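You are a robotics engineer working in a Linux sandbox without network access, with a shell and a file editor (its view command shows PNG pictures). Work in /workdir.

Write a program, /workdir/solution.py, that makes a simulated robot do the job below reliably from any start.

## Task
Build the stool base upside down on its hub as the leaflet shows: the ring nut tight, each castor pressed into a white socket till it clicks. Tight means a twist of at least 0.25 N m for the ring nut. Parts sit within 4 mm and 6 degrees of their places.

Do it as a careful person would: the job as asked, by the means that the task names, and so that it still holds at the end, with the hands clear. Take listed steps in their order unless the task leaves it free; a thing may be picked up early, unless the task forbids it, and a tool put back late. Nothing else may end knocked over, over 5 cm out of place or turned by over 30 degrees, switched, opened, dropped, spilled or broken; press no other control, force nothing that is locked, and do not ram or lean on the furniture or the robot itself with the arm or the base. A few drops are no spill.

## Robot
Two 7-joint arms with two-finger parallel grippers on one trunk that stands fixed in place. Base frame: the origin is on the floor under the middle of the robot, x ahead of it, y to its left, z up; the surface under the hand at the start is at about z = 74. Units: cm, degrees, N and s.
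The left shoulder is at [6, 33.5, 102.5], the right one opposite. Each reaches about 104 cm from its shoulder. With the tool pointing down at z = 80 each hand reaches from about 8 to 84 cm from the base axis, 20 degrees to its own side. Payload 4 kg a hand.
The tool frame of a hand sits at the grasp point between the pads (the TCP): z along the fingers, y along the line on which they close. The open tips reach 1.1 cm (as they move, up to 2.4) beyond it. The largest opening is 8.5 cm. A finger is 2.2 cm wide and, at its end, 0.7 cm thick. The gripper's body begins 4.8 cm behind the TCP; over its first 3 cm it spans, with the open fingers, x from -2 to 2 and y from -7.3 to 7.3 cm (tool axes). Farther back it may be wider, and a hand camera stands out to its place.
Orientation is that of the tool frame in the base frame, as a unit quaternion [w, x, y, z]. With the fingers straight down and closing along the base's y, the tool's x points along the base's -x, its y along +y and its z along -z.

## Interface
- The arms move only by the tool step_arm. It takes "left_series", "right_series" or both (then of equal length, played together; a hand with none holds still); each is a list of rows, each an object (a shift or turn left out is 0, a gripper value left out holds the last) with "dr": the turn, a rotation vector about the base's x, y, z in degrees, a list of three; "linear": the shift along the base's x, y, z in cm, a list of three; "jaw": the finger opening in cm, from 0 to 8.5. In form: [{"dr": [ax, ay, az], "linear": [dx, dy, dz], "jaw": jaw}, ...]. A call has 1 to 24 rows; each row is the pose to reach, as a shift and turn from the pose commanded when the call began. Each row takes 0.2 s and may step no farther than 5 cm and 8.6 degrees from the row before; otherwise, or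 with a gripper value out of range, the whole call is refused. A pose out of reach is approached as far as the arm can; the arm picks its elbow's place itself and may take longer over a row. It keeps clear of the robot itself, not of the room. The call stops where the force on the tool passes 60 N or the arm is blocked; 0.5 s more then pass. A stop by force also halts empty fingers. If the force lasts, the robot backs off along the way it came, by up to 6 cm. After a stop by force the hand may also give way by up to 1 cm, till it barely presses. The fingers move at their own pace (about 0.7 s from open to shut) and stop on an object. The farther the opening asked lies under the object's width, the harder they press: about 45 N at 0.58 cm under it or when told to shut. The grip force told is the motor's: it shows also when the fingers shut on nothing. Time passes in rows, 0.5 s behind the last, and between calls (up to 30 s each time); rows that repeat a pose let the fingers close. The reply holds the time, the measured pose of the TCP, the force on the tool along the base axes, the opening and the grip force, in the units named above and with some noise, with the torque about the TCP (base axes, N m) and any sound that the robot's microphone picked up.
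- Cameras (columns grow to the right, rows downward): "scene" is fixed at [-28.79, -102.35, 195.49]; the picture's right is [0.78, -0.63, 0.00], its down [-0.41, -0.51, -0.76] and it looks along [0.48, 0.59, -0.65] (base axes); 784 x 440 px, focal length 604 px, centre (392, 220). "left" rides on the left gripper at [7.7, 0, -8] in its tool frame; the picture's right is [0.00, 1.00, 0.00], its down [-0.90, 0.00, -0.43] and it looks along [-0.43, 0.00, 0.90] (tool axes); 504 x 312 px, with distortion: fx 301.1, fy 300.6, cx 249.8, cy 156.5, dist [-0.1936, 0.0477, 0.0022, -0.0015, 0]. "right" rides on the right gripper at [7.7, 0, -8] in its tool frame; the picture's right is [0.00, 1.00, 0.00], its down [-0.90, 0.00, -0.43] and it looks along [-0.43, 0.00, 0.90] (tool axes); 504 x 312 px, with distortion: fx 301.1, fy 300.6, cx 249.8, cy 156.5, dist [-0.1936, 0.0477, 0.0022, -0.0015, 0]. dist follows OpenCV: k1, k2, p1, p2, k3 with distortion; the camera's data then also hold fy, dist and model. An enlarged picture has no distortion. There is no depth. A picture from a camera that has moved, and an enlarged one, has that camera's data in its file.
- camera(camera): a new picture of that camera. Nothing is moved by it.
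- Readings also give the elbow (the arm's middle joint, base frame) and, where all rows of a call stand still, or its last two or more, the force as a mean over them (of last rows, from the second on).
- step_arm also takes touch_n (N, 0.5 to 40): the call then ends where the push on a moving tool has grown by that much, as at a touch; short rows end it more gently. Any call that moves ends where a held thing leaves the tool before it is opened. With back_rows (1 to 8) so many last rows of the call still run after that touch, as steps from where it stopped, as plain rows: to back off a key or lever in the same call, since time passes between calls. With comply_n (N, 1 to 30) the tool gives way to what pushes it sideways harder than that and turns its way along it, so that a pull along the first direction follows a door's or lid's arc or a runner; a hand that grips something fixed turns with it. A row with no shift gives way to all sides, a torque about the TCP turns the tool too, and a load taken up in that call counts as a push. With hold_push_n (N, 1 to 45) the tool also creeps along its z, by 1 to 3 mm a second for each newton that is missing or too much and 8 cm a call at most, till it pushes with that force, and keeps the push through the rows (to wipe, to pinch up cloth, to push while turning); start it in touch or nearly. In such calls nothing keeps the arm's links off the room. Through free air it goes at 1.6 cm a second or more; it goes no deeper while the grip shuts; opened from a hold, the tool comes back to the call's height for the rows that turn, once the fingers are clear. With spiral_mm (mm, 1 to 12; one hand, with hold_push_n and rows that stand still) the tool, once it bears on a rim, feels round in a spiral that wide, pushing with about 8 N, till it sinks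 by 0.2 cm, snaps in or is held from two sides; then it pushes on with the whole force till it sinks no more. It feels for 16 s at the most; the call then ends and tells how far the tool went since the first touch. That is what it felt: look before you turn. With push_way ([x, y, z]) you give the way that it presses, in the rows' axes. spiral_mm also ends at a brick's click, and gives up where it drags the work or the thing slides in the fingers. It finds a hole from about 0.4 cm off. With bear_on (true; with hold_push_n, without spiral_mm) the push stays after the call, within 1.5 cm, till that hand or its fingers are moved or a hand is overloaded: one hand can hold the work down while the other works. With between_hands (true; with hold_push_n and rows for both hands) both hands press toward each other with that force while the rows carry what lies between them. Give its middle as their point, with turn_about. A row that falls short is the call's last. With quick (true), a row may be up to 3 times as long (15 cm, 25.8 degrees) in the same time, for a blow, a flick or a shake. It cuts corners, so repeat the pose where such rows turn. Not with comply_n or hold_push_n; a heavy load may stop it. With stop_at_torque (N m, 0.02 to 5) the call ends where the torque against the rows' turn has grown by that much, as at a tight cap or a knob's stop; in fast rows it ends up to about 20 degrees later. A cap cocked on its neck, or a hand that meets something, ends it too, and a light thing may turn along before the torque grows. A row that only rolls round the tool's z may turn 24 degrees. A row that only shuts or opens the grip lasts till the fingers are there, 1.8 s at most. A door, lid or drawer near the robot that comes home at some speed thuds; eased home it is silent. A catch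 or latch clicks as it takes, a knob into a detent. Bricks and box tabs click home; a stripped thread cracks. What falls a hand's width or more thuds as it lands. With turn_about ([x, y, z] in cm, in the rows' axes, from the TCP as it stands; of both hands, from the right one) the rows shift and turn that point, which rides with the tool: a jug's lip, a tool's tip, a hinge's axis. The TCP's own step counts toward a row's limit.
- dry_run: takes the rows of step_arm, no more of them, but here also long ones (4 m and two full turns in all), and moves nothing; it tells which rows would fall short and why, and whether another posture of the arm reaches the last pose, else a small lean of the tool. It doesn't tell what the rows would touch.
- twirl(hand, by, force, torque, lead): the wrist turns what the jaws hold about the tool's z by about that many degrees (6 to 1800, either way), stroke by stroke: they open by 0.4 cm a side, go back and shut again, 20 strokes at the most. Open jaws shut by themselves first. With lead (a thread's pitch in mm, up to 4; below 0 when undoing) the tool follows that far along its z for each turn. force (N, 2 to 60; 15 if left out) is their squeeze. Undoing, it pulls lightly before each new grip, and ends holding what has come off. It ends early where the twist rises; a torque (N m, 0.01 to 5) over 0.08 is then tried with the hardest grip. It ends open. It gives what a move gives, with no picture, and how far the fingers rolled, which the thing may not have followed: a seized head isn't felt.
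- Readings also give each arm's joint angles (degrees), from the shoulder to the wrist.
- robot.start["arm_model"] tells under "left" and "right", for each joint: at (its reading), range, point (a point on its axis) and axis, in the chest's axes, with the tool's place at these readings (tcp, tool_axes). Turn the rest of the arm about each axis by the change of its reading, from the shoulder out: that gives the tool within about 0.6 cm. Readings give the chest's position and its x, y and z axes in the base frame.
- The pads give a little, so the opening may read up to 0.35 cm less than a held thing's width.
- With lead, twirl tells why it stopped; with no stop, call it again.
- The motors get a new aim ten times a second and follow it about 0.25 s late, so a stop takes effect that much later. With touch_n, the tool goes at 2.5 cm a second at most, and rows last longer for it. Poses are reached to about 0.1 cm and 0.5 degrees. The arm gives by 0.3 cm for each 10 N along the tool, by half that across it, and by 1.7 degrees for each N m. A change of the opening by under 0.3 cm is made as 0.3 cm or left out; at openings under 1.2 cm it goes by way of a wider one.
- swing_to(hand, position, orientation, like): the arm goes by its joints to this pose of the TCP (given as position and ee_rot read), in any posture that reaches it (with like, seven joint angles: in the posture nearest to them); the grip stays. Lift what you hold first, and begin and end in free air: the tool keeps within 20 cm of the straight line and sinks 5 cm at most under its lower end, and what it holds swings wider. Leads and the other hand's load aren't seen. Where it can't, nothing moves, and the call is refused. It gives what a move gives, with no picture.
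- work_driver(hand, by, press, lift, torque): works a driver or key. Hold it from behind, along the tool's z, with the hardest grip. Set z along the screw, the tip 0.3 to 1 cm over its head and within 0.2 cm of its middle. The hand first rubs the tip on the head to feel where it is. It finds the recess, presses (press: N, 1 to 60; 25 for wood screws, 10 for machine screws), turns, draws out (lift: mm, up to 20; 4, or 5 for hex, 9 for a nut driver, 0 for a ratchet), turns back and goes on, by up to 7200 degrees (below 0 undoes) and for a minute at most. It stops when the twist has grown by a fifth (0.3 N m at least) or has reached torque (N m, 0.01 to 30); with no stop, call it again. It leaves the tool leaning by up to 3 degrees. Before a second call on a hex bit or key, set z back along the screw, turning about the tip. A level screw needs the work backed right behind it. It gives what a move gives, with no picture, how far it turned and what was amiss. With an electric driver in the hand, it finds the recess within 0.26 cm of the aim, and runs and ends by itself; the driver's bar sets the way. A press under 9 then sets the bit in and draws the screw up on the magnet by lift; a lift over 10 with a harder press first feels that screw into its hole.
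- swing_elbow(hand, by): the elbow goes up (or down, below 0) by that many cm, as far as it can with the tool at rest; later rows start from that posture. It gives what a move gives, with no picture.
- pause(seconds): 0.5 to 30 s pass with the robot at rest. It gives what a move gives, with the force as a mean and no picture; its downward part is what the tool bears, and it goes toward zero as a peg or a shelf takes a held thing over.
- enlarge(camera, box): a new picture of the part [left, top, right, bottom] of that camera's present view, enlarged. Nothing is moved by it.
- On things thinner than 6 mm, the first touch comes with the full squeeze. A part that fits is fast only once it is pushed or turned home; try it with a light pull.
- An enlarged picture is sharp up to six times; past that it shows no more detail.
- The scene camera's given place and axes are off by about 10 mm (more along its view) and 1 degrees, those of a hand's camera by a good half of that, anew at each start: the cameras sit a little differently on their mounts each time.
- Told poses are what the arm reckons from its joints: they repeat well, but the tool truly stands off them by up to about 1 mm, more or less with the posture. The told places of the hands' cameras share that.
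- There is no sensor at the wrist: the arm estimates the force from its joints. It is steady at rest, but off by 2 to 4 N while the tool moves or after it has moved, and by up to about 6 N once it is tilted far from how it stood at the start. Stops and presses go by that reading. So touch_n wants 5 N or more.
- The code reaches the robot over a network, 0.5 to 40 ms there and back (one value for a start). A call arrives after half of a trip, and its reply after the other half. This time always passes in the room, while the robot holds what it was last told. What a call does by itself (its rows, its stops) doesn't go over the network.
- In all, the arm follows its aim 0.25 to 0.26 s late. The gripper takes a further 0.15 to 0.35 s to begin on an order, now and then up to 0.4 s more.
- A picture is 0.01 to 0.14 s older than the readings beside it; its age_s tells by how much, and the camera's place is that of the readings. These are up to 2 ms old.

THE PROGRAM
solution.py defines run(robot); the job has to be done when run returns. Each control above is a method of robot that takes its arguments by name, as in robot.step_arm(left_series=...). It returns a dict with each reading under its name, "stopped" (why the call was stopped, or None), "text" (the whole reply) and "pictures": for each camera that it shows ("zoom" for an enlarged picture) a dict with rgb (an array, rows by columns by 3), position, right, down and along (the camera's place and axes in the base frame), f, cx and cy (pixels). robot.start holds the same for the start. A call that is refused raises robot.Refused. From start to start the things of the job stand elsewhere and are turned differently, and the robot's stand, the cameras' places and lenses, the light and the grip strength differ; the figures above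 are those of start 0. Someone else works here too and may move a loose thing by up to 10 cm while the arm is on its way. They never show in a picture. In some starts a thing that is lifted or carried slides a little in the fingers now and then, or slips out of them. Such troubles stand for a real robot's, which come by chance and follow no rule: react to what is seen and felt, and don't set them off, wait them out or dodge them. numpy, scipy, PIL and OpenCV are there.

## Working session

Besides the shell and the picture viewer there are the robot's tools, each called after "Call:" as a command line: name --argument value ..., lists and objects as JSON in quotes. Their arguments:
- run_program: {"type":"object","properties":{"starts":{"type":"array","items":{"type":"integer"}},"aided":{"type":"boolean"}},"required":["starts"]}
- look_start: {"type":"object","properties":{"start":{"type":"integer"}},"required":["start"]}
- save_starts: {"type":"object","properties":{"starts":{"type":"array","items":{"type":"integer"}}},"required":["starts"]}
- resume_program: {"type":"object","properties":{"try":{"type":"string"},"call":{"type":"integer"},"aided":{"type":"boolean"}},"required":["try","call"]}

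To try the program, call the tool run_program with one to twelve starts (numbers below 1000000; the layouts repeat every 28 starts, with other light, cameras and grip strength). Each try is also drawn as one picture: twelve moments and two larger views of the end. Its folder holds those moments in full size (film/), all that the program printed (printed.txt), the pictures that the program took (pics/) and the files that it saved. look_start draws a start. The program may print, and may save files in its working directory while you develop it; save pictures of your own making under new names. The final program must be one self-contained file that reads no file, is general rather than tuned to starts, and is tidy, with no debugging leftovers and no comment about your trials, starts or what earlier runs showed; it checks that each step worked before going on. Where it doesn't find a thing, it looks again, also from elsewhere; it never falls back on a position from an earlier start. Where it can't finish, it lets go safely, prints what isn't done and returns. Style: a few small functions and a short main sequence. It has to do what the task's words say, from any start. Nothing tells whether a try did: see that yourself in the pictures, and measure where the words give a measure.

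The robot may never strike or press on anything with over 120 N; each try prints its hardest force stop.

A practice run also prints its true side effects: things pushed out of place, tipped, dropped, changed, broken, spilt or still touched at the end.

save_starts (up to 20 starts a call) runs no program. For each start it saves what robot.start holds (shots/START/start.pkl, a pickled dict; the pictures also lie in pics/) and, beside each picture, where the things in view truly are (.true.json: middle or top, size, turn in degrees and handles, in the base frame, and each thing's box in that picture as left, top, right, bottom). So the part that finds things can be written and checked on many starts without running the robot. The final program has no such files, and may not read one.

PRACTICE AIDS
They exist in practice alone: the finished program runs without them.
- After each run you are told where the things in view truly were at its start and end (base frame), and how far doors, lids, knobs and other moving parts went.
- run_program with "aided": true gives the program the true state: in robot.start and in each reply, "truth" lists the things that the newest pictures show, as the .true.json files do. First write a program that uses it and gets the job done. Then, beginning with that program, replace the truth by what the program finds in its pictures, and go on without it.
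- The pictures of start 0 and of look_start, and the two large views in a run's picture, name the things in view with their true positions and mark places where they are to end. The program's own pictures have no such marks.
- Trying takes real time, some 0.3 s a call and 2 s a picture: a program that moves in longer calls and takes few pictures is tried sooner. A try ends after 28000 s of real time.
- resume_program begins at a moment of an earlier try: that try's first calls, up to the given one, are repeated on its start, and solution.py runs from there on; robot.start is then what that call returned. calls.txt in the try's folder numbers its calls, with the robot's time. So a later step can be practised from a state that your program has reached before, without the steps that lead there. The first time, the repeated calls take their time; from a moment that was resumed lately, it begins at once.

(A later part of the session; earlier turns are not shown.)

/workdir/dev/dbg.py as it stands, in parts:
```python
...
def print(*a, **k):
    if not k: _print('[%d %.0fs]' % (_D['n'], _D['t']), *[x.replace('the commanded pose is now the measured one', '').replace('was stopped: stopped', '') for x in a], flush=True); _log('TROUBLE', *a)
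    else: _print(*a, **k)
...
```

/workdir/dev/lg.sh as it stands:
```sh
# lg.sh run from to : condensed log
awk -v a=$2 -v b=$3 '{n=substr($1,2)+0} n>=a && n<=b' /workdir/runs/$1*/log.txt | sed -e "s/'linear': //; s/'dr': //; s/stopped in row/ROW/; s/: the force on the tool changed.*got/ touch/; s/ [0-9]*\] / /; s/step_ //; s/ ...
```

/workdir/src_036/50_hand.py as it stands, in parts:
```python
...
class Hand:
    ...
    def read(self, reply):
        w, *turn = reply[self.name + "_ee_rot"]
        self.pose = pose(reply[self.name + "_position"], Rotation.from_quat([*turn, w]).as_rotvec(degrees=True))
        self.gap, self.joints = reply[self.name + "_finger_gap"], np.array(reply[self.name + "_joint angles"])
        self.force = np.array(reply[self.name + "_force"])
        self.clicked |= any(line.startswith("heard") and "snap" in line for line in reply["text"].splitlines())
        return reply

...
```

```bash
cd /workdir/dev; for r in 037_start60 036_start21; do n=$(grep "TROUBLE.*socket wasn't caught" ../runs/$r/log.txt | head -1 | cut -d' ' -f1 | tr -d '['); bash lg.sh $r $((n-16)) $((n+30)) 200 | grep -v "track aligned\|spot \(plate\|ring\|leg\|castor\)\|swing"; echo; done; bash lg.sh 036_start5 425 470 200 | grep -v "track aligned\|spot \(plate\|leg\|castor\)\|swing"; bash lg.sh 037_start69 290 330 200 | grep -v "track aligned\|spot \(plate\|ring\|castor\)\|swing"; bash lg.sh 037_start58 315 370 250 | grep -v "track aligned\|spot \(plate\|ring\|castor\)"
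```

```text
[621 851s r 3 {[2.0, -0.28, -7.55], [-0.11, 0.1, 0.06]} -> [ 82.37 -46.13 85.41] g 8.53 F [ 0.8 0.7 -0.7] q 
[628 854s track inspect socket [626] sup 0.91 moved [-0. -0.01 0.02] [ 0. -0.2 0. ]
[629 856s r 1 {'jaw': 3.6} -> [ 82.37 -46.12 85.43] g 3.56 F [ 0.8 0.8 -0.2] q 
[630 856s r 1 {[-0.01, -0.0, -2.95], [0.03, -0.16, 0.0]} -> [ 82.47 -46.12 82.72] g 3.56 F [-0.7 1.8 -1. ] q 
[631 857s r 1 {[-0.11, -0.0, -0.24], [0.08, 0.17, -0.0]} -> [ 82.28 -46.07 82.25] g 3.56 F [-0.3 0.5 -1.2] q 
[632 858s r 1 {[0.08, -0.05, 0.23], [0.04, -0.05, -0.0]} -> [ 82.37 -46.11 82.45] g 3.56 F [ 0. 1. -2.3] q 
[633 860s r 7 {[-0.01, -0.01, -3.47], [0.03, -0.16, 0.0]} {'touch_n': 12} -> [ 82.36 -46.14 79. ] g 3.56 F [1.2 0.1 1.3] q 
[634 861s r 1 {'jaw': 0.0} -> [ 82.35 -46.13 79. ] g 0.0 F [1. 0.1 0.2] q 
[635 862s r 1 {[0.01, 0.01, -0.02], [0.03, -0.16, 0.0]} {'touch_n': 10} -> [ 82.35 -46.13 79.01] g 0.0 F [1.1 0.1 0.2] q 
[636 863s r 1 {'jaw': 3.6} -> [ 82.35 -46.13 79.01] g 3.59 F [1.1 0.1 0.2] q 
[636 863s TROUBLE fit_socket: the socket wasn't caught
[639 869s r 14 {[0.0, 0.0, 6.5], [0.0, 0.0, 0.0]} {'touch_n': 20} -> [ 82.39 -46.13 85.53] g 3.59 F [-0.6 0.4 -2.6] q 
[640 870s r 3 {[-1.91, 0.3, 7.47], [0.0, 0.0, 0.0]} -> [ 80.4 -45.8 92.9] g 3.59 F [ 1. 0.7 -0.3] q 
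[642 878s r 1 {'jaw': 8.5} -> [ 71.21 -52.57 99.38] g 8.53 F [ 1. -0.2 -0.3] q 
[655 902s r 1 {[1.42, -0.35, -0.01], [-0.02, 0.01, 0.11]} -> [ 81.19 -46.2 102.53] g 8.53 F [-1.2 0.6 0. ] q 
[660 903s spot socket 5s [(array([ 84.11, -27.59, 76.19]), 0), (array([ 83.3 , -37.36, 76.26]), 0)]
[660 903s FETCH socket
[662 916s r 3 {[1.95, -0.02, -7.44], [0.08, 0.21, -0.06]} -> [ 82.97 -37.2 85.74] g 8.53 F [ 0.5 1.5 -0.4] q 

[560 796s l 1 {[0.0, 0.0, 2.4], [0.0, 0.0, 0.0]} -> [85.19 11.39 92.95] g 8.53 F [-1.7 -1. 0.6] q 
[563 817s r 3 {[-0.04, 0.02, -7.97], [0.05, 0.17, 0.01]} -> [ 82.2 -17.88 85. ] g 8.53 F [ 0. -0.8 1.5] q 
[570 819s track inspect socket [568] sup 0.79 moved [ 0.01 -0.11 -0.05] [ 0.1 -0.1 -0.1]
[571 821s r 1 {'jaw': 3.6} -> [ 82.18 -17.85 85.07] g 3.6 F [-1. -1. 1.1] q 
[572 822s r 1 {[0.07, -0.14, -3.09], [-0.17, -0.31, -0.09]} -> [ 82.23 -18.01 81.89] g 3.6 F [-0.8 -1.5 1.6] q 
[573 824s r 7 {[0.02, 0.02, -3.41], [0.14, 0.01, -0.07]} {'touch_n': 12} -> [ 82.32 -17.97 78.55] g 3.6 F [-1.4 -0.9 1.2] q 
[574 825s r 1 {'jaw': 0.0} -> [ 82.29 -17.99 78.62] g 0.0 F [-1.7 -0.7 1.5] q 
[575 826s r 1 {[-0.04, 0.0, -0.14], [0.14, 0.01, -0.07]} {'touch_n': 10} -> [ 82.28 -17.96 78.47] g 0.0 F [ 0.2 -1.1 1.7] q 
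[576 827s r 1 {'jaw': 3.6} -> [ 82.28 -17.97 78.47] g 3.6 F [ 0.1 -0.9 1.7] q 
[576 827s TROUBLE fit_socket: the socket wasn't caught
[579 833s r 14 {[0.0, 0.0, 6.5], [0.0, 0.0, 0.0]} {'touch_n': 20} -> [ 82.24 -17.96 84.95] g 3.6 F [0.3 0.3 0.3] q 
[580 834s r 3 {[0.0, 0.0, 8.05], [0.0, 0.0, 0.0]} -> [ 82.24 -18.03 92.87] g 3.6 F [ 0.8 -0.8 -0.2] q 
[582 847s r 1 {[1.01, 0.15, -0.03], [0.05, -0.1, -0.05]} -> [ 72.99 -23.32 100.38] g 3.6 F [-1.1 0.4 -0.4] q 
[583 849s r 1 {'jaw': 8.5} -> [ 72.98 -23.33 100.42] g 8.53 F [-0.5 -1.2 -0.9] q 
[596 875s r 1 {[1.8, 0.41, -0.01], [0.04, 0.12, -0.23]} -> [ 81.17 -17.97 102.47] g 8.53 F [ 1.2 -1.8 -0.2] q 
[601 876s track inspect socket [588, 594, 601] sup 0.68 moved [ 0.04 -0.04 0.01] [ 0.2 0.1 -0.1]
[601 876s spot socket 1s [(array([ 79.26, -23.12, 76.24]), 0), (array([ 68.42, -38. , 75.32]), 0), (array([ 48.6 , -37.29, 75.29]), 0), (array([ 83.23, -23.61, 76.28]), 0)]
[601 876s FETCH socket
[602 881s r 1 {[-1.86, -0.44, 0.0], [0.0, 0.0, 0.0]} -> [ 79.37 -18.4 102.61] g 8.53 F [ 1.4 -0.2 0.7] q 
[604 886s r 3 {[-0.02, 0.05, -8.0], [0.02, -0.03, 0.06]} -> [ 77.99 -22.86 85.04] g 8.53 F [-1.8 -1.9 1.2] q 

[427 535s track inspect plate [422, 427] sup 0.87 moved [ 0.05 0.07 -0.04] [ 0.1 -0.3 4.6]
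[427 535s FETCH ring nut
[428 538s r 2 {[-1.05, -0.52, 5.37], [0.0, 0.0, 0.0]} -> [66.3 -3.4 92.97] g 8.52 F [-1.1 -2.1 0.2] q 
[430 546s r 3 {[-0.01, -0.01, -9.09], [-0.2, 0.21, 0.14]} -> [ 65.47 -29.83 83.94] g 8.52 F [ 1.5 -2.7 1.8] q 
[437 548s track inspect ring nut [435] sup 0.96 moved [ 0.1 0.04 -0.08] [-0.1 0.1 -0.3]
[437 548s track inspect ring nut [435] sup 0.96 moved [ 0.1 0.04 -0.09] [-0.1 0.2 14.5]
[437 548s track inspect ring nut [435] sup 0.96 moved [ 0.1 0.04 -0.08] [ -0. 0.1 -15.2]
[437 548s track inspect ring nut [435] sup 0.47 moved [ 0.08 0.04 -0.11] [-0.1 0.3 0.3]
[438 550s r 1 {'jaw': 7.55} -> [ 65.45 -29.84 83.94] g 7.52 F [ 1.4 -1.7 0.8] q 
[439 551s r 1 {[0.09, 0.02, -3.09], [0.21, 0.08, -0.43]} -> [ 65.49 -29.82 80.84] g 7.52 F [-0.6 -0.6 0.1] q 
[440 553s r 7 {[0.05, 0.0, -3.49], [0.21, 0.08, -0.43]} {'touch_n': 12} -> [ 65.55 -29.85 77.3 ] g 7.52 F [ 0.4 -0.5 3. ] q 
[441 555s r 1 {'jaw': 0.0} -> [ 65.55 -29.85 77.31] g 0.0 F [ 0.3 -0.1 3.8] q 
[442 556s r 1 {[-0.01, 0.03, 0.04], [-0.36, -0.15, 0.25]} {'touch_n': 10} -> [ 65.55 -29.84 77.3 ] g 0.0 F [-0.8 -1.3 0.4] q 
[443 557s r 1 {'jaw': 7.55} -> [ 65.58 -29.81 77.34] g 7.6 F [ 0.3 -1.1 0.4] q 
[443 557s TROUBLE screw_nut: the ring nut wasn't caught
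[446 564s r 14 {[0.0, 0.0, 6.5], [0.0, 0.0, 0.0]} {'touch_n': 20} -> [ 65.53 -29.83 83.92] g 7.6 F [-0.6 -0.9 0.6] q 
[447 565s r 3 {[0.0, 0.0, 9.08], [0.0, 0.0, 0.0]} -> [ 65.6 -29.84 93. ] g 7.6 F [ 0.2 -0.7 -0.7] q 
[449 574s r 1 {'jaw': 8.5} -> [ 56.31 -35.15 100.56] g 8.52 F [ 2.4 -1.9 1.2] q 
[466 596s track inspect castor [454, 460, 466] sup 0.75 moved [ 0.02 -0.01 -0.01] [1.7 0.1 0.2]
[466 596s stem [0. 0. 0.]
[466 596s track inspect castor [454, 460, 466] sup 0.78 moved [ 0.01 -0.01 -0.01] [ 2.2 -0.8 -0.1]
[466 596s stem [0. 0. 0.]
[466 596s track inspect socket [454, 460, 466] sup 0.66 moved [ 0.03 -0.02 0. ] [ 0.2 -0.2 -0.2]
[466 596s track inspect socket [454, 460, 466] sup 0.67 moved [ 0. 0.1 -0.07] [ 0.4 -0.2 -0.1]
[466 596s spot ring nut 1s [(array([ 59.8 , -23.47, 75.96]), 0)]
[466 596s spot socket 0s [(array([ 75.41, -50.4 , 75.26]), 79), (array([ 77.92, -34.55, 76.35]), 0), (array([ 82.56, -52.98, 75.45]), 0), (array([ 73.12, -28.35, 76.35]), 0), (array([ 83.62, -40.02, 7
[466 596s FETCH ring nut
[468 609s r 3 {[-0.04, 0.01, -9.15], [-0.03, 0.17, -0.1]} -> [ 59.75 -23.43 83.88] g 8.52 F [ 0.4 -0.7 0.6] q 
[425 603s l 4 {[0.0, 0.0, 6.5], [0.0, 0.0, 0.0]} -> [73.9 11.97 85.23] g 4.3 F [-0.2 -1.4 -0.4] q 
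[426 604s l 1 {'jaw': 8.5} -> [73.92 11.97 85.23] g 8.5 F [-0.2 -1.5 -0.4] q 
[436 606s track inspect leg [431, 436] sup 0.85 moved [-0.01 0.01 -0.04] [-0.7 0.1 0.3]
[436 606s FETCH leg
[437 609s l 3 {[0.0, 0.0, 7.77], [0.0, 0.0, 0.0]} -> [73.91 11.94 93.01] g 8.5 F [ 0.1 -1.4 -0.3] q 
[439 616s l 3 {[0.03, -0.02, -7.77], [0.24, 0.22, -0.12]} -> [56.3 41.96 85.22] g 8.5 F [ 0. -1.3 -0.3] q 
[446 619s track inspect leg [444] sup 0.91 moved [ 0.12 0.07 -0.01] [-0.2 -0.5 0. ]
[447 621s l 1 {'jaw': 4.2} -> [56.3 41.97 85.22] g 4.17 F [-0.2 -1.3 -0.3] q 
[448 622s l 1 {[0.08, 0.12, -2.95], [-0.58, -0.93, 0.23]} -> [56.39 42.1 82.24] g 4.17 F [ 0.6 -0.8 0.3] q 
[449 624s l 7 {[-0.01, -0.01, -3.47], [-0.08, 0.12, -0.29]} {'touch_n': 12} -> [56.35 42.12 78.74] g 4.17 F [ 0. -1.4 1.4] q 
[450 625s l 1 {'jaw': 0.0} -> [56.34 42.11 78.83] g 2.87 F [ 0.3 -1.8 0.8] q 
[451 626s l 3 {[0.04, -0.02, 1.94], [-0.01, 0.13, 0.28]} -> [56.4 42.07 80.68] g 2.87 F [ 0.5 -1.3 -1.5] q 
[452 628s l 5 {[-0.02, 0.02, 4.59], [0.08, -0.22, -0.17]} -> [56.35 42.11 85.36] g 2.87 F [-1. -1.2 -1.6] q 
[453 629s l 3 {[0.0, 0.0, 7.64], [0.0, 0.0, 0.0]} -> [56.37 42.16 92.97] g 2.87 F [ 0.2 -0.5 -1.6] q 
[453 629s REFUSED [-3. 33. -2. 86. 18. 63. 83.] [ 20. 55. -0. 42. -12. 74. -125.] True
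[456 642s l 2 {[0.01, -0.0, -6.71], [-0.1, -0.02, 0.02]} -> [70.26 3.39 86.23] g 2.83 F [ 0.1 -2.2 1.1] q 
[466 644s track in_fingers leg [461, 466] sup 0.82 moved [-0.15 0.33 -0.2 ] [ 2.8 1.2 -0.2]
[467 647s l 1 {[0.13, -0.27, -2.41], [-3.03, -1.13, 0.23]} -> [70.43 3.17 83.91] g 2.83 F [ 0.5 -1.7 0.2] q 
[425 592s track in_fingers leg [420, 425] sup 0.85 moved [-0.03 0.03 0.12] [ 0.1 0.1 -0.1]
[426 595s l 1 {[0.02, -0.07, -2.63], [-0.07, -0.04, 0.13]} -> [70.29 -6.44 83.83] g 2.89 F [ 1. -0.1 0.6] q 
[427 595s l 1 {[-0.06, 0.03, -0.22], [0.17, 0.05, 0.03]} -> [70.18 -6.43 83.37] g 2.89 F [ 1.7 -0.1 -0.3] q 
[428 596s l 1 {[0.05, 0.02, 0.24], [0.02, -0.11, 0.15]} -> [70.31 -6.39 83.68] g 2.89 F [ 1.1 0.1 -0.6] q 
[435 598s track in_fingers leg [433, 435] sup 0.87 moved [-0. -0.01 -0. ] [-0. 0.2 0. ]
[435 598s lined up leg [ 0.94 -2.89 0. ] r[ 0. 0. -72.]
[436 604s l 19 {[-0.04, 0.0, -4.55], [-0.12, -0.36, 0.07]} {'touch_n': 10} -> [70.24 -6.4 79.27] g 2.89 F [-0.7 0.2 4.1] q 
[436 604s lower leg l -0.03 [-0.7 0.2 4.1]
[437 605s l 1 {'jaw': 4.19} -> [70.2 -6.39 79.04] g 4.16 F [1.3 0. 1.6] q 
[438 606s l 4 {[0.0, 0.0, 6.5], [0.0, 0.0, 0.0]} -> [70.16 -6.4 85.62] g 4.16 F [ 0.6 -0.3 1.3] q 
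[439 608s l 1 {'jaw': 8.5} -> [70.17 -6.42 85.58] g 8.53 F [ 0.4 -0.7 1.6] q 
[449 610s track inspect leg [444, 449] sup 0.88 moved [ 0.04 0.08 -0.06] [-0. 0.1 0.2]
[449 610s FETCH plate
[450 614s l 3 {[0.0, 0.0, 7.42], [0.0, 0.0, 0.0]} -> [70.22 -6.41 92.98] g 8.53 F [2.4 1.3 0.1] q 
[453 622s r 3 {[0.0, -0.0, -8.88], [-0.24, -0.24, 0.08]} -> [ 51.05 -23.54 84.09] g 8.53 F [-0.2 -1.9 0. ] q 
[460 624s track inspect plate [458] sup 0.88 moved [-0.1 -0.11 -0.14] [-0. -1. -0.1]
[461 626s r 1 {'jaw': 6.96} -> [ 51.04 -23.58 84.16] g 7.05 F [-0.1 -2.1 0. ] q 
[462 627s r 1 {[-0.14, -0.12, -3.17], [0.2, -0.72, 0.02]} -> [ 50.87 -23.68 80.97] g 7.05 F [-2.1 -2.7 -0.8] q 
[463 629s r 7 {[0.03, -0.02, -3.48], [-0.01, -0.25, -0.01]} {'touch_n': 12} -> [ 50.87 -23.78 77.45] g 7.05 F [-1.6 -2.2 -1. ] q 
[464 631s r 1 {'jaw': 0.0} -> [ 50.91 -23.76 77.49] g 5.67 F [-1. -1.7 0.3] q 
[465 632s r 3 {[-0.01, 0.06, 2.0], [-0.09, 0.32, -0.14]} -> [ 50.9 -23.67 79.44] g 5.67 F [-0.4 -1.5 -2.2] q 
[466 633s r 5 {[-0.0, -0.03, 4.55], [0.0, -0.25, -0.12]} -> [ 50.9 -23.68 84.07] g 5.67 F [ 1.3 0.3 -2.9] q 
[467 635s r 3 {[0.0, 0.0, 8.93], [0.0, 0.0, 0.0]} -> [ 50.88 -23.75 92.95] g 5.67 F [-0.3 -2. -2. ] q 
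[469 639s r 2 {[0.01, -0.04, -4.94], [-0.14, 0.06, 0.16]} -> [67.14 1.96 88.04] g 5.67 F [ 0.3 -0.4 -1.6] q 
[291 430s l 3 {[0.0, 0.01, -7.75], [-0.02, 0.21, 0.01]} -> [68.44 31.79 85.29] g 8.53 F [0.1 1.2 1.1] q 
[298 433s track inspect leg [296] sup 0.88 moved [ 0.01 0.09 -0.04] [ 0. -0.4 -0.2]
[299 435s l 1 {'jaw': 4.2} -> [68.45 31.8 85.3 ] g 4.24 F [0. 1.4 1. ] q 
[300 435s l 1 {[0.03, 0.14, -3.1], [0.24, -0.65, -0.18]} -> [68.51 31.98 82.32] g 4.24 F [-0.4 -0.7 1.4] q 
[301 436s l 1 {[-0.03, -0.04, -0.12], [-0.28, -0.14, -0.21]} -> [68.49 31.96 82.07] g 4.24 F [-0.2 -0.8 0.3] q 
[302 438s l 7 {[-0.01, -0.02, -3.37], [-0.02, 0.3, 0.33]} {'touch_n': 12} -> [68.45 31.96 78.67] g 4.24 F [-0.1 0.8 2. ] q 
[303 440s l 1 {'jaw': 0.0} -> [68.45 31.95 78.69] g 0.0 F [-0.2 0.7 2.1] q 
[304 441s l 1 {[0.03, -0.01, 0.01], [0.08, 0.06, -0.32]} {'touch_n': 10} -> [68.45 31.94 78.68] g 0.0 F [1. 2.4 0.4] q 
[305 442s l 1 {'jaw': 4.2} -> [68.53 31.91 78.67] g 4.24 F [0.4 0.3 0.3] q 
[305 442s TROUBLE fit_leg: the leg wasn't caught
[307 447s l 14 {[0.0, 0.0, 6.5], [0.0, 0.0, 0.0]} {'touch_n': 20} -> [68.51 31.94 85.19] g 4.24 F [0.5 0.8 0.6] q 
[308 448s l 3 {[0.0, 0.0, 7.81], [0.0, 0.0, 0.0]} -> [68.48 31.92 92.91] g 4.24 F [-0.8 1.7 0.9] q 
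[310 461s l 1 {'jaw': 8.5} -> [ 59.27 37.3 100.48] g 8.48 F [ 0.3 -1.3 2.2] q 
[327 484s spot leg 2s [(array([83.83, 36.94, 76.63]), 14), (array([62.68, 32.26, 77.86]), 0)]
[327 484s spot socket 0s [(array([ 49.54, -46.3 , 75.45]), 0), (array([ 68.72, -33.76, 76.33]), 0), (array([ 79.27, -20.72, 76.31]), 0), (array([ 64.85, -48.49, 75.42]), 0), (array([ 79.99, -30.02, 76
[328 488s FETCH leg
[330 494s l 3 {[-0.04, 0.01, -7.72], [-0.04, -0.24, -0.0]} -> [62.67 29.23 85.27] g 8.48 F [ 0.1 -1.2 2. ] q 
[320 430s track inspect leg [318] sup 0.92 moved [ 0. 0.02 -0.03] [ 0.6 -1.2 -0.2]
[321 432s l 1 {'jaw': 5.32} -> [83.79 27.39 85.29] g 5.32 F [ 1.5 -1.6 -3. ] q 
[322 433s l 1 {[-0.01, -0.08, -3.04], [0.58, -1.23, -0.34]} -> [83.94 27.23 82.48] g 5.32 F [ 2.1 -2.1 1.2] q 
[323 434s l 1 {[-0.16, 0.08, -0.23], [0.07, 0.13, 0.04]} -> [83.61 27.33 81.98] g 5.32 F [0.6 0.2 0.1] q 
[324 434s l 1 {[0.17, -0.02, 0.27], [0.06, -0.12, 0.01]} -> [83.82 27.38 82.28] g 5.32 F [ 0. -1.4 -1.4] q 
[325 436s l 8 {[-0.04, -0.07, -3.53], [0.06, -0.12, 0.01]} {'touch_n': 12} -> [83.79 27.28 78.77] g 5.32 F [ 2.2 -1.3 1.4] q 
[326 438s l 1 {'jaw': 0.0} -> [83.87 27.24 79.1 ] g 3.25 F [ 0. -0.9 3. ] q 
[327 439s l 3 {[-0.09, 0.07, 1.65], [0.01, 0.01, 0.12]} -> [83.74 27.35 80.35] g 3.08 F [ 1.7 -0.8 -1.4] q 
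[328 440s l 5 {[0.04, -0.04, 4.9], [0.06, -0.12, 0.01]} -> [83.7 27.32 85.29] g 3.08 F [ 0.9 -2.6 -2.4] q 
[329 442s l 3 {[-1.62, 0.34, 7.71], [0.0, 0.0, 0.0]} -> [82.12 27.63 93.05] g 3.08 F [ 0.2 -1.9 -0.1] q 
[329 442s REFUSED [12. 61. 2. 33. 19. 72. 40.] [ 27. 59. -0. 33. -11. 77. -134.] True
[329 442s REFUSED [12. 61. 2. 33. 19. 72. 40.] [ 20. 60. 1. 33. 4. 75. -47.] True
[330 445s l swing 0 -> [79.95 18.93 92.24] g 3.08 F [ 1.1 -1.2 0.8] q [17 60 3 33 10 73 -3] 
[331 448s l swing 0 -> [76.88 10.41 91.89] g 3.08 F [-0.9 -2.7 -0.3] q [ 20 60 2 34 3 74 -47] 
[331 448s REFUSED [ 20. 60. 2. 34. 3. 74. -47.] [ 27. 59. -0. 33. -11. 77. -134.] True
[332 450s l swing 0 -> [72.99 2.21 92.24] g 3.08 F [ 0.5 -1.6 -1.5] q [ 24 59 2 34 -4 75 -90] 
[333 453s l swing 0 -> [68.39 -5.67 92.94] g 3.08 F [ 0.7 -2.5 0. ] q [ 28 59 1 32 -12 78 -133] 
[334 454s l 2 {[1.8, -0.87, -6.18], [-0.26, -0.14, 0.23]} -> [70.19 -6.44 86.79] g 3.08 F [-0.9 -1.8 -1.1] q 
[344 457s track in_fingers leg [339, 344] sup 0.51 moved [-0.05 0.12 -0.38] [ 0.8 -5.3 0.9]
[344 457s track in_fingers leg [339, 344] sup 0.17 moved [-0.11 0.58 -0.62] [-0.8 -0.6 -0.4]
[344 457s track in_fingers leg [339, 344] sup 0.18 moved [-0.14 0.74 0.04] [ 1.8 -0.1 -1.7]
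[344 457s track in_fingers leg [339, 344] sup 0.30 moved [-0.09 -0.09 -0.92] [9.7 2.9 0.5]
[344 457s track in_fingers leg [339, 344] sup 0.43 moved [-0.1 0.11 -0.34] [-0.2 -1.7 0.2]
[344 457s track in_fingers leg [339, 344] sup 0.37 moved [-0.03 0.13 0.1 ] [-12. -5.8 -0.3]
[344 457s track in_fingers leg [339, 344] sup 0.14 moved [ 0.07 -0.33 -0.05] [-3.2 -1.4 1.3]
[344 457s track in_fingers leg [339, 344] sup 0.21 moved [ 0. -0.02 0.02] [-0.5 -0.3 0.1]
[345 460s l 1 {[0.25, -0.13, -2.09], [-0.46, 5.31, -1.03]} -> [70.48 -6.63 84.81] g 3.08 F [-0.1 -3.2 -2. ] q 
[346 461s l 1 {[-0.03, 0.01, -0.14], [-0.0, 0.38, -0.06]} -> [70.41 -6.59 84.59] g 3.08 F [ 1.3 -3. -0.8] q 
[353 463s track in_fingers leg [351, 353] sup 0.91 moved [ 0.03 -0.05 -0.13] [ 1.2 -2.8 0.7]
[354 465s l 1 {[0.15, 0.06, 0.16], [-1.59, 2.66, -0.8]} -> [70.36 -6.52 84.6 ] g 3.08 F [-0.2 -0.8 0. ] q 
[355 466s l 1 {[0.19, -0.01, 0.17], [-0.57, 1.55, -0.38]} -> [70.3 -6.46 84.72] g 3.08 F [-1.1 -0.6 0.8] q 
[356 467s l 1 {[0.25, -0.07, 0.05], [-0.2, 1.28, -0.35]} -> [70.25 -6.47 84.71] g 3.08 F [-0.3 -1.3 1.2] q left hand out of reach, approached as far as the arm can: row 1 (row 1: joint 4 at its end (1 is at the shoulder); short by 0.3 cm and 1.0 degr
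[363 470s track in_fingers leg [361, 363] sup 0.91 moved [-0.01 0.01 0. ] [ 0.2 -0.2 -0. ]
[364 472s l 1 {[0.3, -0.08, 0.05], [0.02, 1.21, -0.21]} -> [70.25 -6.46 84.72] g 3.08 F [-0.4 -1.4 1.1] q left hand out of reach, approached as far as the arm can: row 1 (row 1: joint 4 at its end (1 is at the shoulder); short by 0.3 cm and 1.0 degre
[365 472s l 1 {[0.3, -0.07, 0.05], [0.02, 1.21, -0.21]} -> [70.27 -6.45 84.64] g 3.08 F [-0.1 -1.3 0.1] q left hand out of reach, approached as far as the arm can: row 1 (row 1: joint 4 at its end (1 is at the shoulder); short by 0.4 cm and 1.0 degre
[366 473s l 1 {[0.28, -0.08, 0.13], [0.39, 0.93, -0.27]} -> [70.16 -6.38 84.69] g 3.08 F [ 0.5 -1.1 -0.8] q left hand out of reach, approached as far as the arm can: row 1 (row 1: joint 4 at its end (1 is at the shoulder); short by 0.3 cm and 1.0 deg
[367 474s l 1 {[0.39, -0.15, 0.08], [0.17, 0.82, -0.25]} -> [70.17 -6.39 84.71] g 3.08 F [ 0.3 -0.9 -0.9] q left hand out of reach, approached as far as the arm can: row 1 (row 1: joint 4 at its end (1 is at the shoulder); short by 0.4 cm and 1.0 deg
[367 474s TROUBLE fit_leg: the left hand fell short
[369 478s l 14 {[0.0, 0.0, 6.5], [0.0, 0.0, 0.0]} {'touch_n': 20} -> [69.95 -6.26 87.49] g 3.08 F [-0.6 -0.3 -2. ] q left hand out of reach, approached as far as the arm can: row 7 (row 7: joint 4 at its end (1 is at the shoulder); short by 0.5 cm an
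[370 480s l 3 {[-4.03, 1.87, 5.51], [0.0, 0.0, 0.0]} -> [65.95 -4.43 92.91] g 3.08 F [ 0.7 -0.4 0.1] q 
[370 480s REFUSED [ 28. 60. 12. 33. -27. 85. -128.] [17. 31. 0. 87. 7. 55. 69.] True
```

```bash
cd /workdir/dev; cat > t_drop.py <<'E'
import glob,re,pickle,numpy as np
np.set_printoptions(precision=0,suppress=True)
for f in sorted(glob.glob('/workdir/runs/02[4-9]*/log.txt')+glob.glob('/workdir/runs/03*/log.txt')):
    L=open(f).read().split('\n')
    for i,l in enumerate(L):
        if 'TROUBLE fit_castor' in l and ('left the tool' in l or 'slipped' in l):
            pos=[x for x in L[:i] if '->' in x][-1].split('->')[1].split(']')[0]
            prev=[x for x in L[:i] if 'spot castor' in x][-1]
            out=None
            for x in L[i:]:
                if 'spot castor' in x: out=x
                if 'FETCH' in x: break
            last=re.findall(r'array\(\[([^\]]*)\]\), (\d+)',out or '')
            print(f.split('/')[-2],l.split()[0],pos,'->',last[-1:] )
E
python3 t_drop.py
```

```text
024_start4 [1320  [ 59.03 -23.14  83.45 -> [(' 58.51, -24.31,  77.05', '97')]
024_start4 [1470  [ 51.59 -52.64  84.96 -> [(' 58.78, -52.13,  76.1 ', '95')]
025_start14 [1059  [ 71.89 -27.64  90.39 -> [(' 69.68, -38.81,  76.15', '95')]
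025_start5 [920  [ 62.07 -52.15  82.34 -> [(' 61.82, -52.03,  76.07', '90')]
026_start16 [1008  [58.99 -9.54 81.6  -> [('58.73, -8.49, 76.96', '52')]
026_start31 [977  [ 65.61 -35.78  85.95 -> [(' 65.84, -35.94,  76.81', '102')]
026_start32 [772  [ 65.1  -52.85  81.47 -> [(' 65.69, -52.25,  76.15', '96')]
030_start41 [1055  [ 58.74 -47.76  93.06 -> [(' 44.86, -62.84,  76.45', '154')]
030_start41 [1094  [ 68.21 -30.15  91.7  -> [(' 70.47, -21.39,  77.08', '51')]
036_start23 [1146  [ 55.74 -11.93  93.02 -> [('53.73, -5.77, 76.99', '98')]
036_start23 [1186  [ 68.08 -19.53  94.09 -> [(' 51.66, -14.28,  76.94', '97')]
037_start63 [853  [52.52 12.62 92.96 -> [(' 66.98, -36.84,  75.97', '141')]
037_start64 [997  [ 68.1  -28.22  84.74 -> [(' 76.44, -32.39,  77.  ', '172')]
037_start87 [1008  [58.62 23.88 87.15 -> [('60.59, 22.43, 76.98', '88')]
```

```bash
cd /workdir && diff -rq src src_036; cat dev/ed.py; cat src/30_arm.py
```

```text
def edit(p, *pairs):
    s=open(p).read()
    for a,b in pairs:
        if isinstance(a,tuple):
            i=s.index(a[0]); j=s.index(a[1],i) if a[1] else len(s); s=s[:i]+b+s[j:]
        else:
            assert s.count(a)==1,(p,a,s.count(a)); s=s.replace(a,b)
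    open(p,'w').write(s)
# ---------------------------------------------------------------- arm kinematics

SHOULDER, UPPER, FORE, HAND = np.array([6, 33, 102.5]), 42.08, 31.44, 30.95
JOINT_RANGE = np.array([175, 126, 175, 145, 175, 117, 175])
DOWN = np.diag([-1.0, 1, -1, 1])        # fingers down, camera on the robot's side
LENS = np.array([[0, -0.9024, -0.431, 7.7], [1, 0, 0, 0], [0, -0.431, 0.9024, -8], [0, 0, 0, 1]])
LENS_TILT = 25.5


def tool_pose(at, heading=0.0, lean=0.0):
    """The fingers at a place, leaning from the vertical toward a heading; the camera is on the other side."""
    return pose(at) @ spin(Z, heading) @ spin(Y, -np.asarray(lean)) @ DOWN


def postures(side, T, swivels=(0, -20, 20, -45, 45)):
    """For tool poses (n, 4, 4): joint angles (n, k, 7) and how far each posture is from a limit, in degrees."""
    tx, tz = T[:, None, :3, 0], T[:, None, :3, 2]
    to_wrist = T[:, None, :3, 3] - HAND * tz - SHOULDER * (1, side, 1)
    far, way = norm(to_wrist, axis=-1, keepdims=True), unit(to_wrist)
    along = (UPPER ** 2 - FORE ** 2 + far ** 2) / (2 * far)
    up, swivel = unit(Z - way[..., 2:] * way), np.radians(swivels)[:, None]
    out = np.cos(swivel) * up + np.sin(swivel) * np.cross(way, up)
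    elbow = along * way + np.sqrt(np.maximum(UPPER ** 2 - along ** 2, 0.1)) * out
    links = [np.broadcast_to(Z, elbow.shape), unit(elbow), unit(to_wrist - elbow), np.broadcast_to(tz, elbow.shape)]
    hinges = [Y] + [unit(np.cross(a, b)) for a, b in zip(links, links[1:])] + [np.cross(tx, tz)]
    q = []
    for i, link in enumerate(links):
        roll = np.arctan2(np.sum(np.cross(hinges[i], hinges[i + 1]) * link, -1), np.sum(hinges[i] * hinges[i + 1], -1))
        q += [np.degrees(roll) * side * (-1 if i == 0 else 1)] + [angle(link, after) for after in links[i + 1:i + 2]]
    q = np.stack(q, -1)
    slack = np.minimum((JOINT_RANGE - abs(q)).min(-1), 5 * (UPPER + FORE - far[..., 0]))
    return q, np.minimum(slack, 90 - q[..., 1])


def forward(model, q):
    """The tool's poses, in the chest's frame, at joint angles (n, 7)."""
    T = np.eye(4)
    for at, point, axis, angles in zip(model["at"], model["point"], model["axis"], q.T):
        T = T @ pose(point) @ spin(np.array(axis), angles - at) @ pose(-np.array(point))
    return T @ frame(model["tcp"], model["tool_axes"])
```

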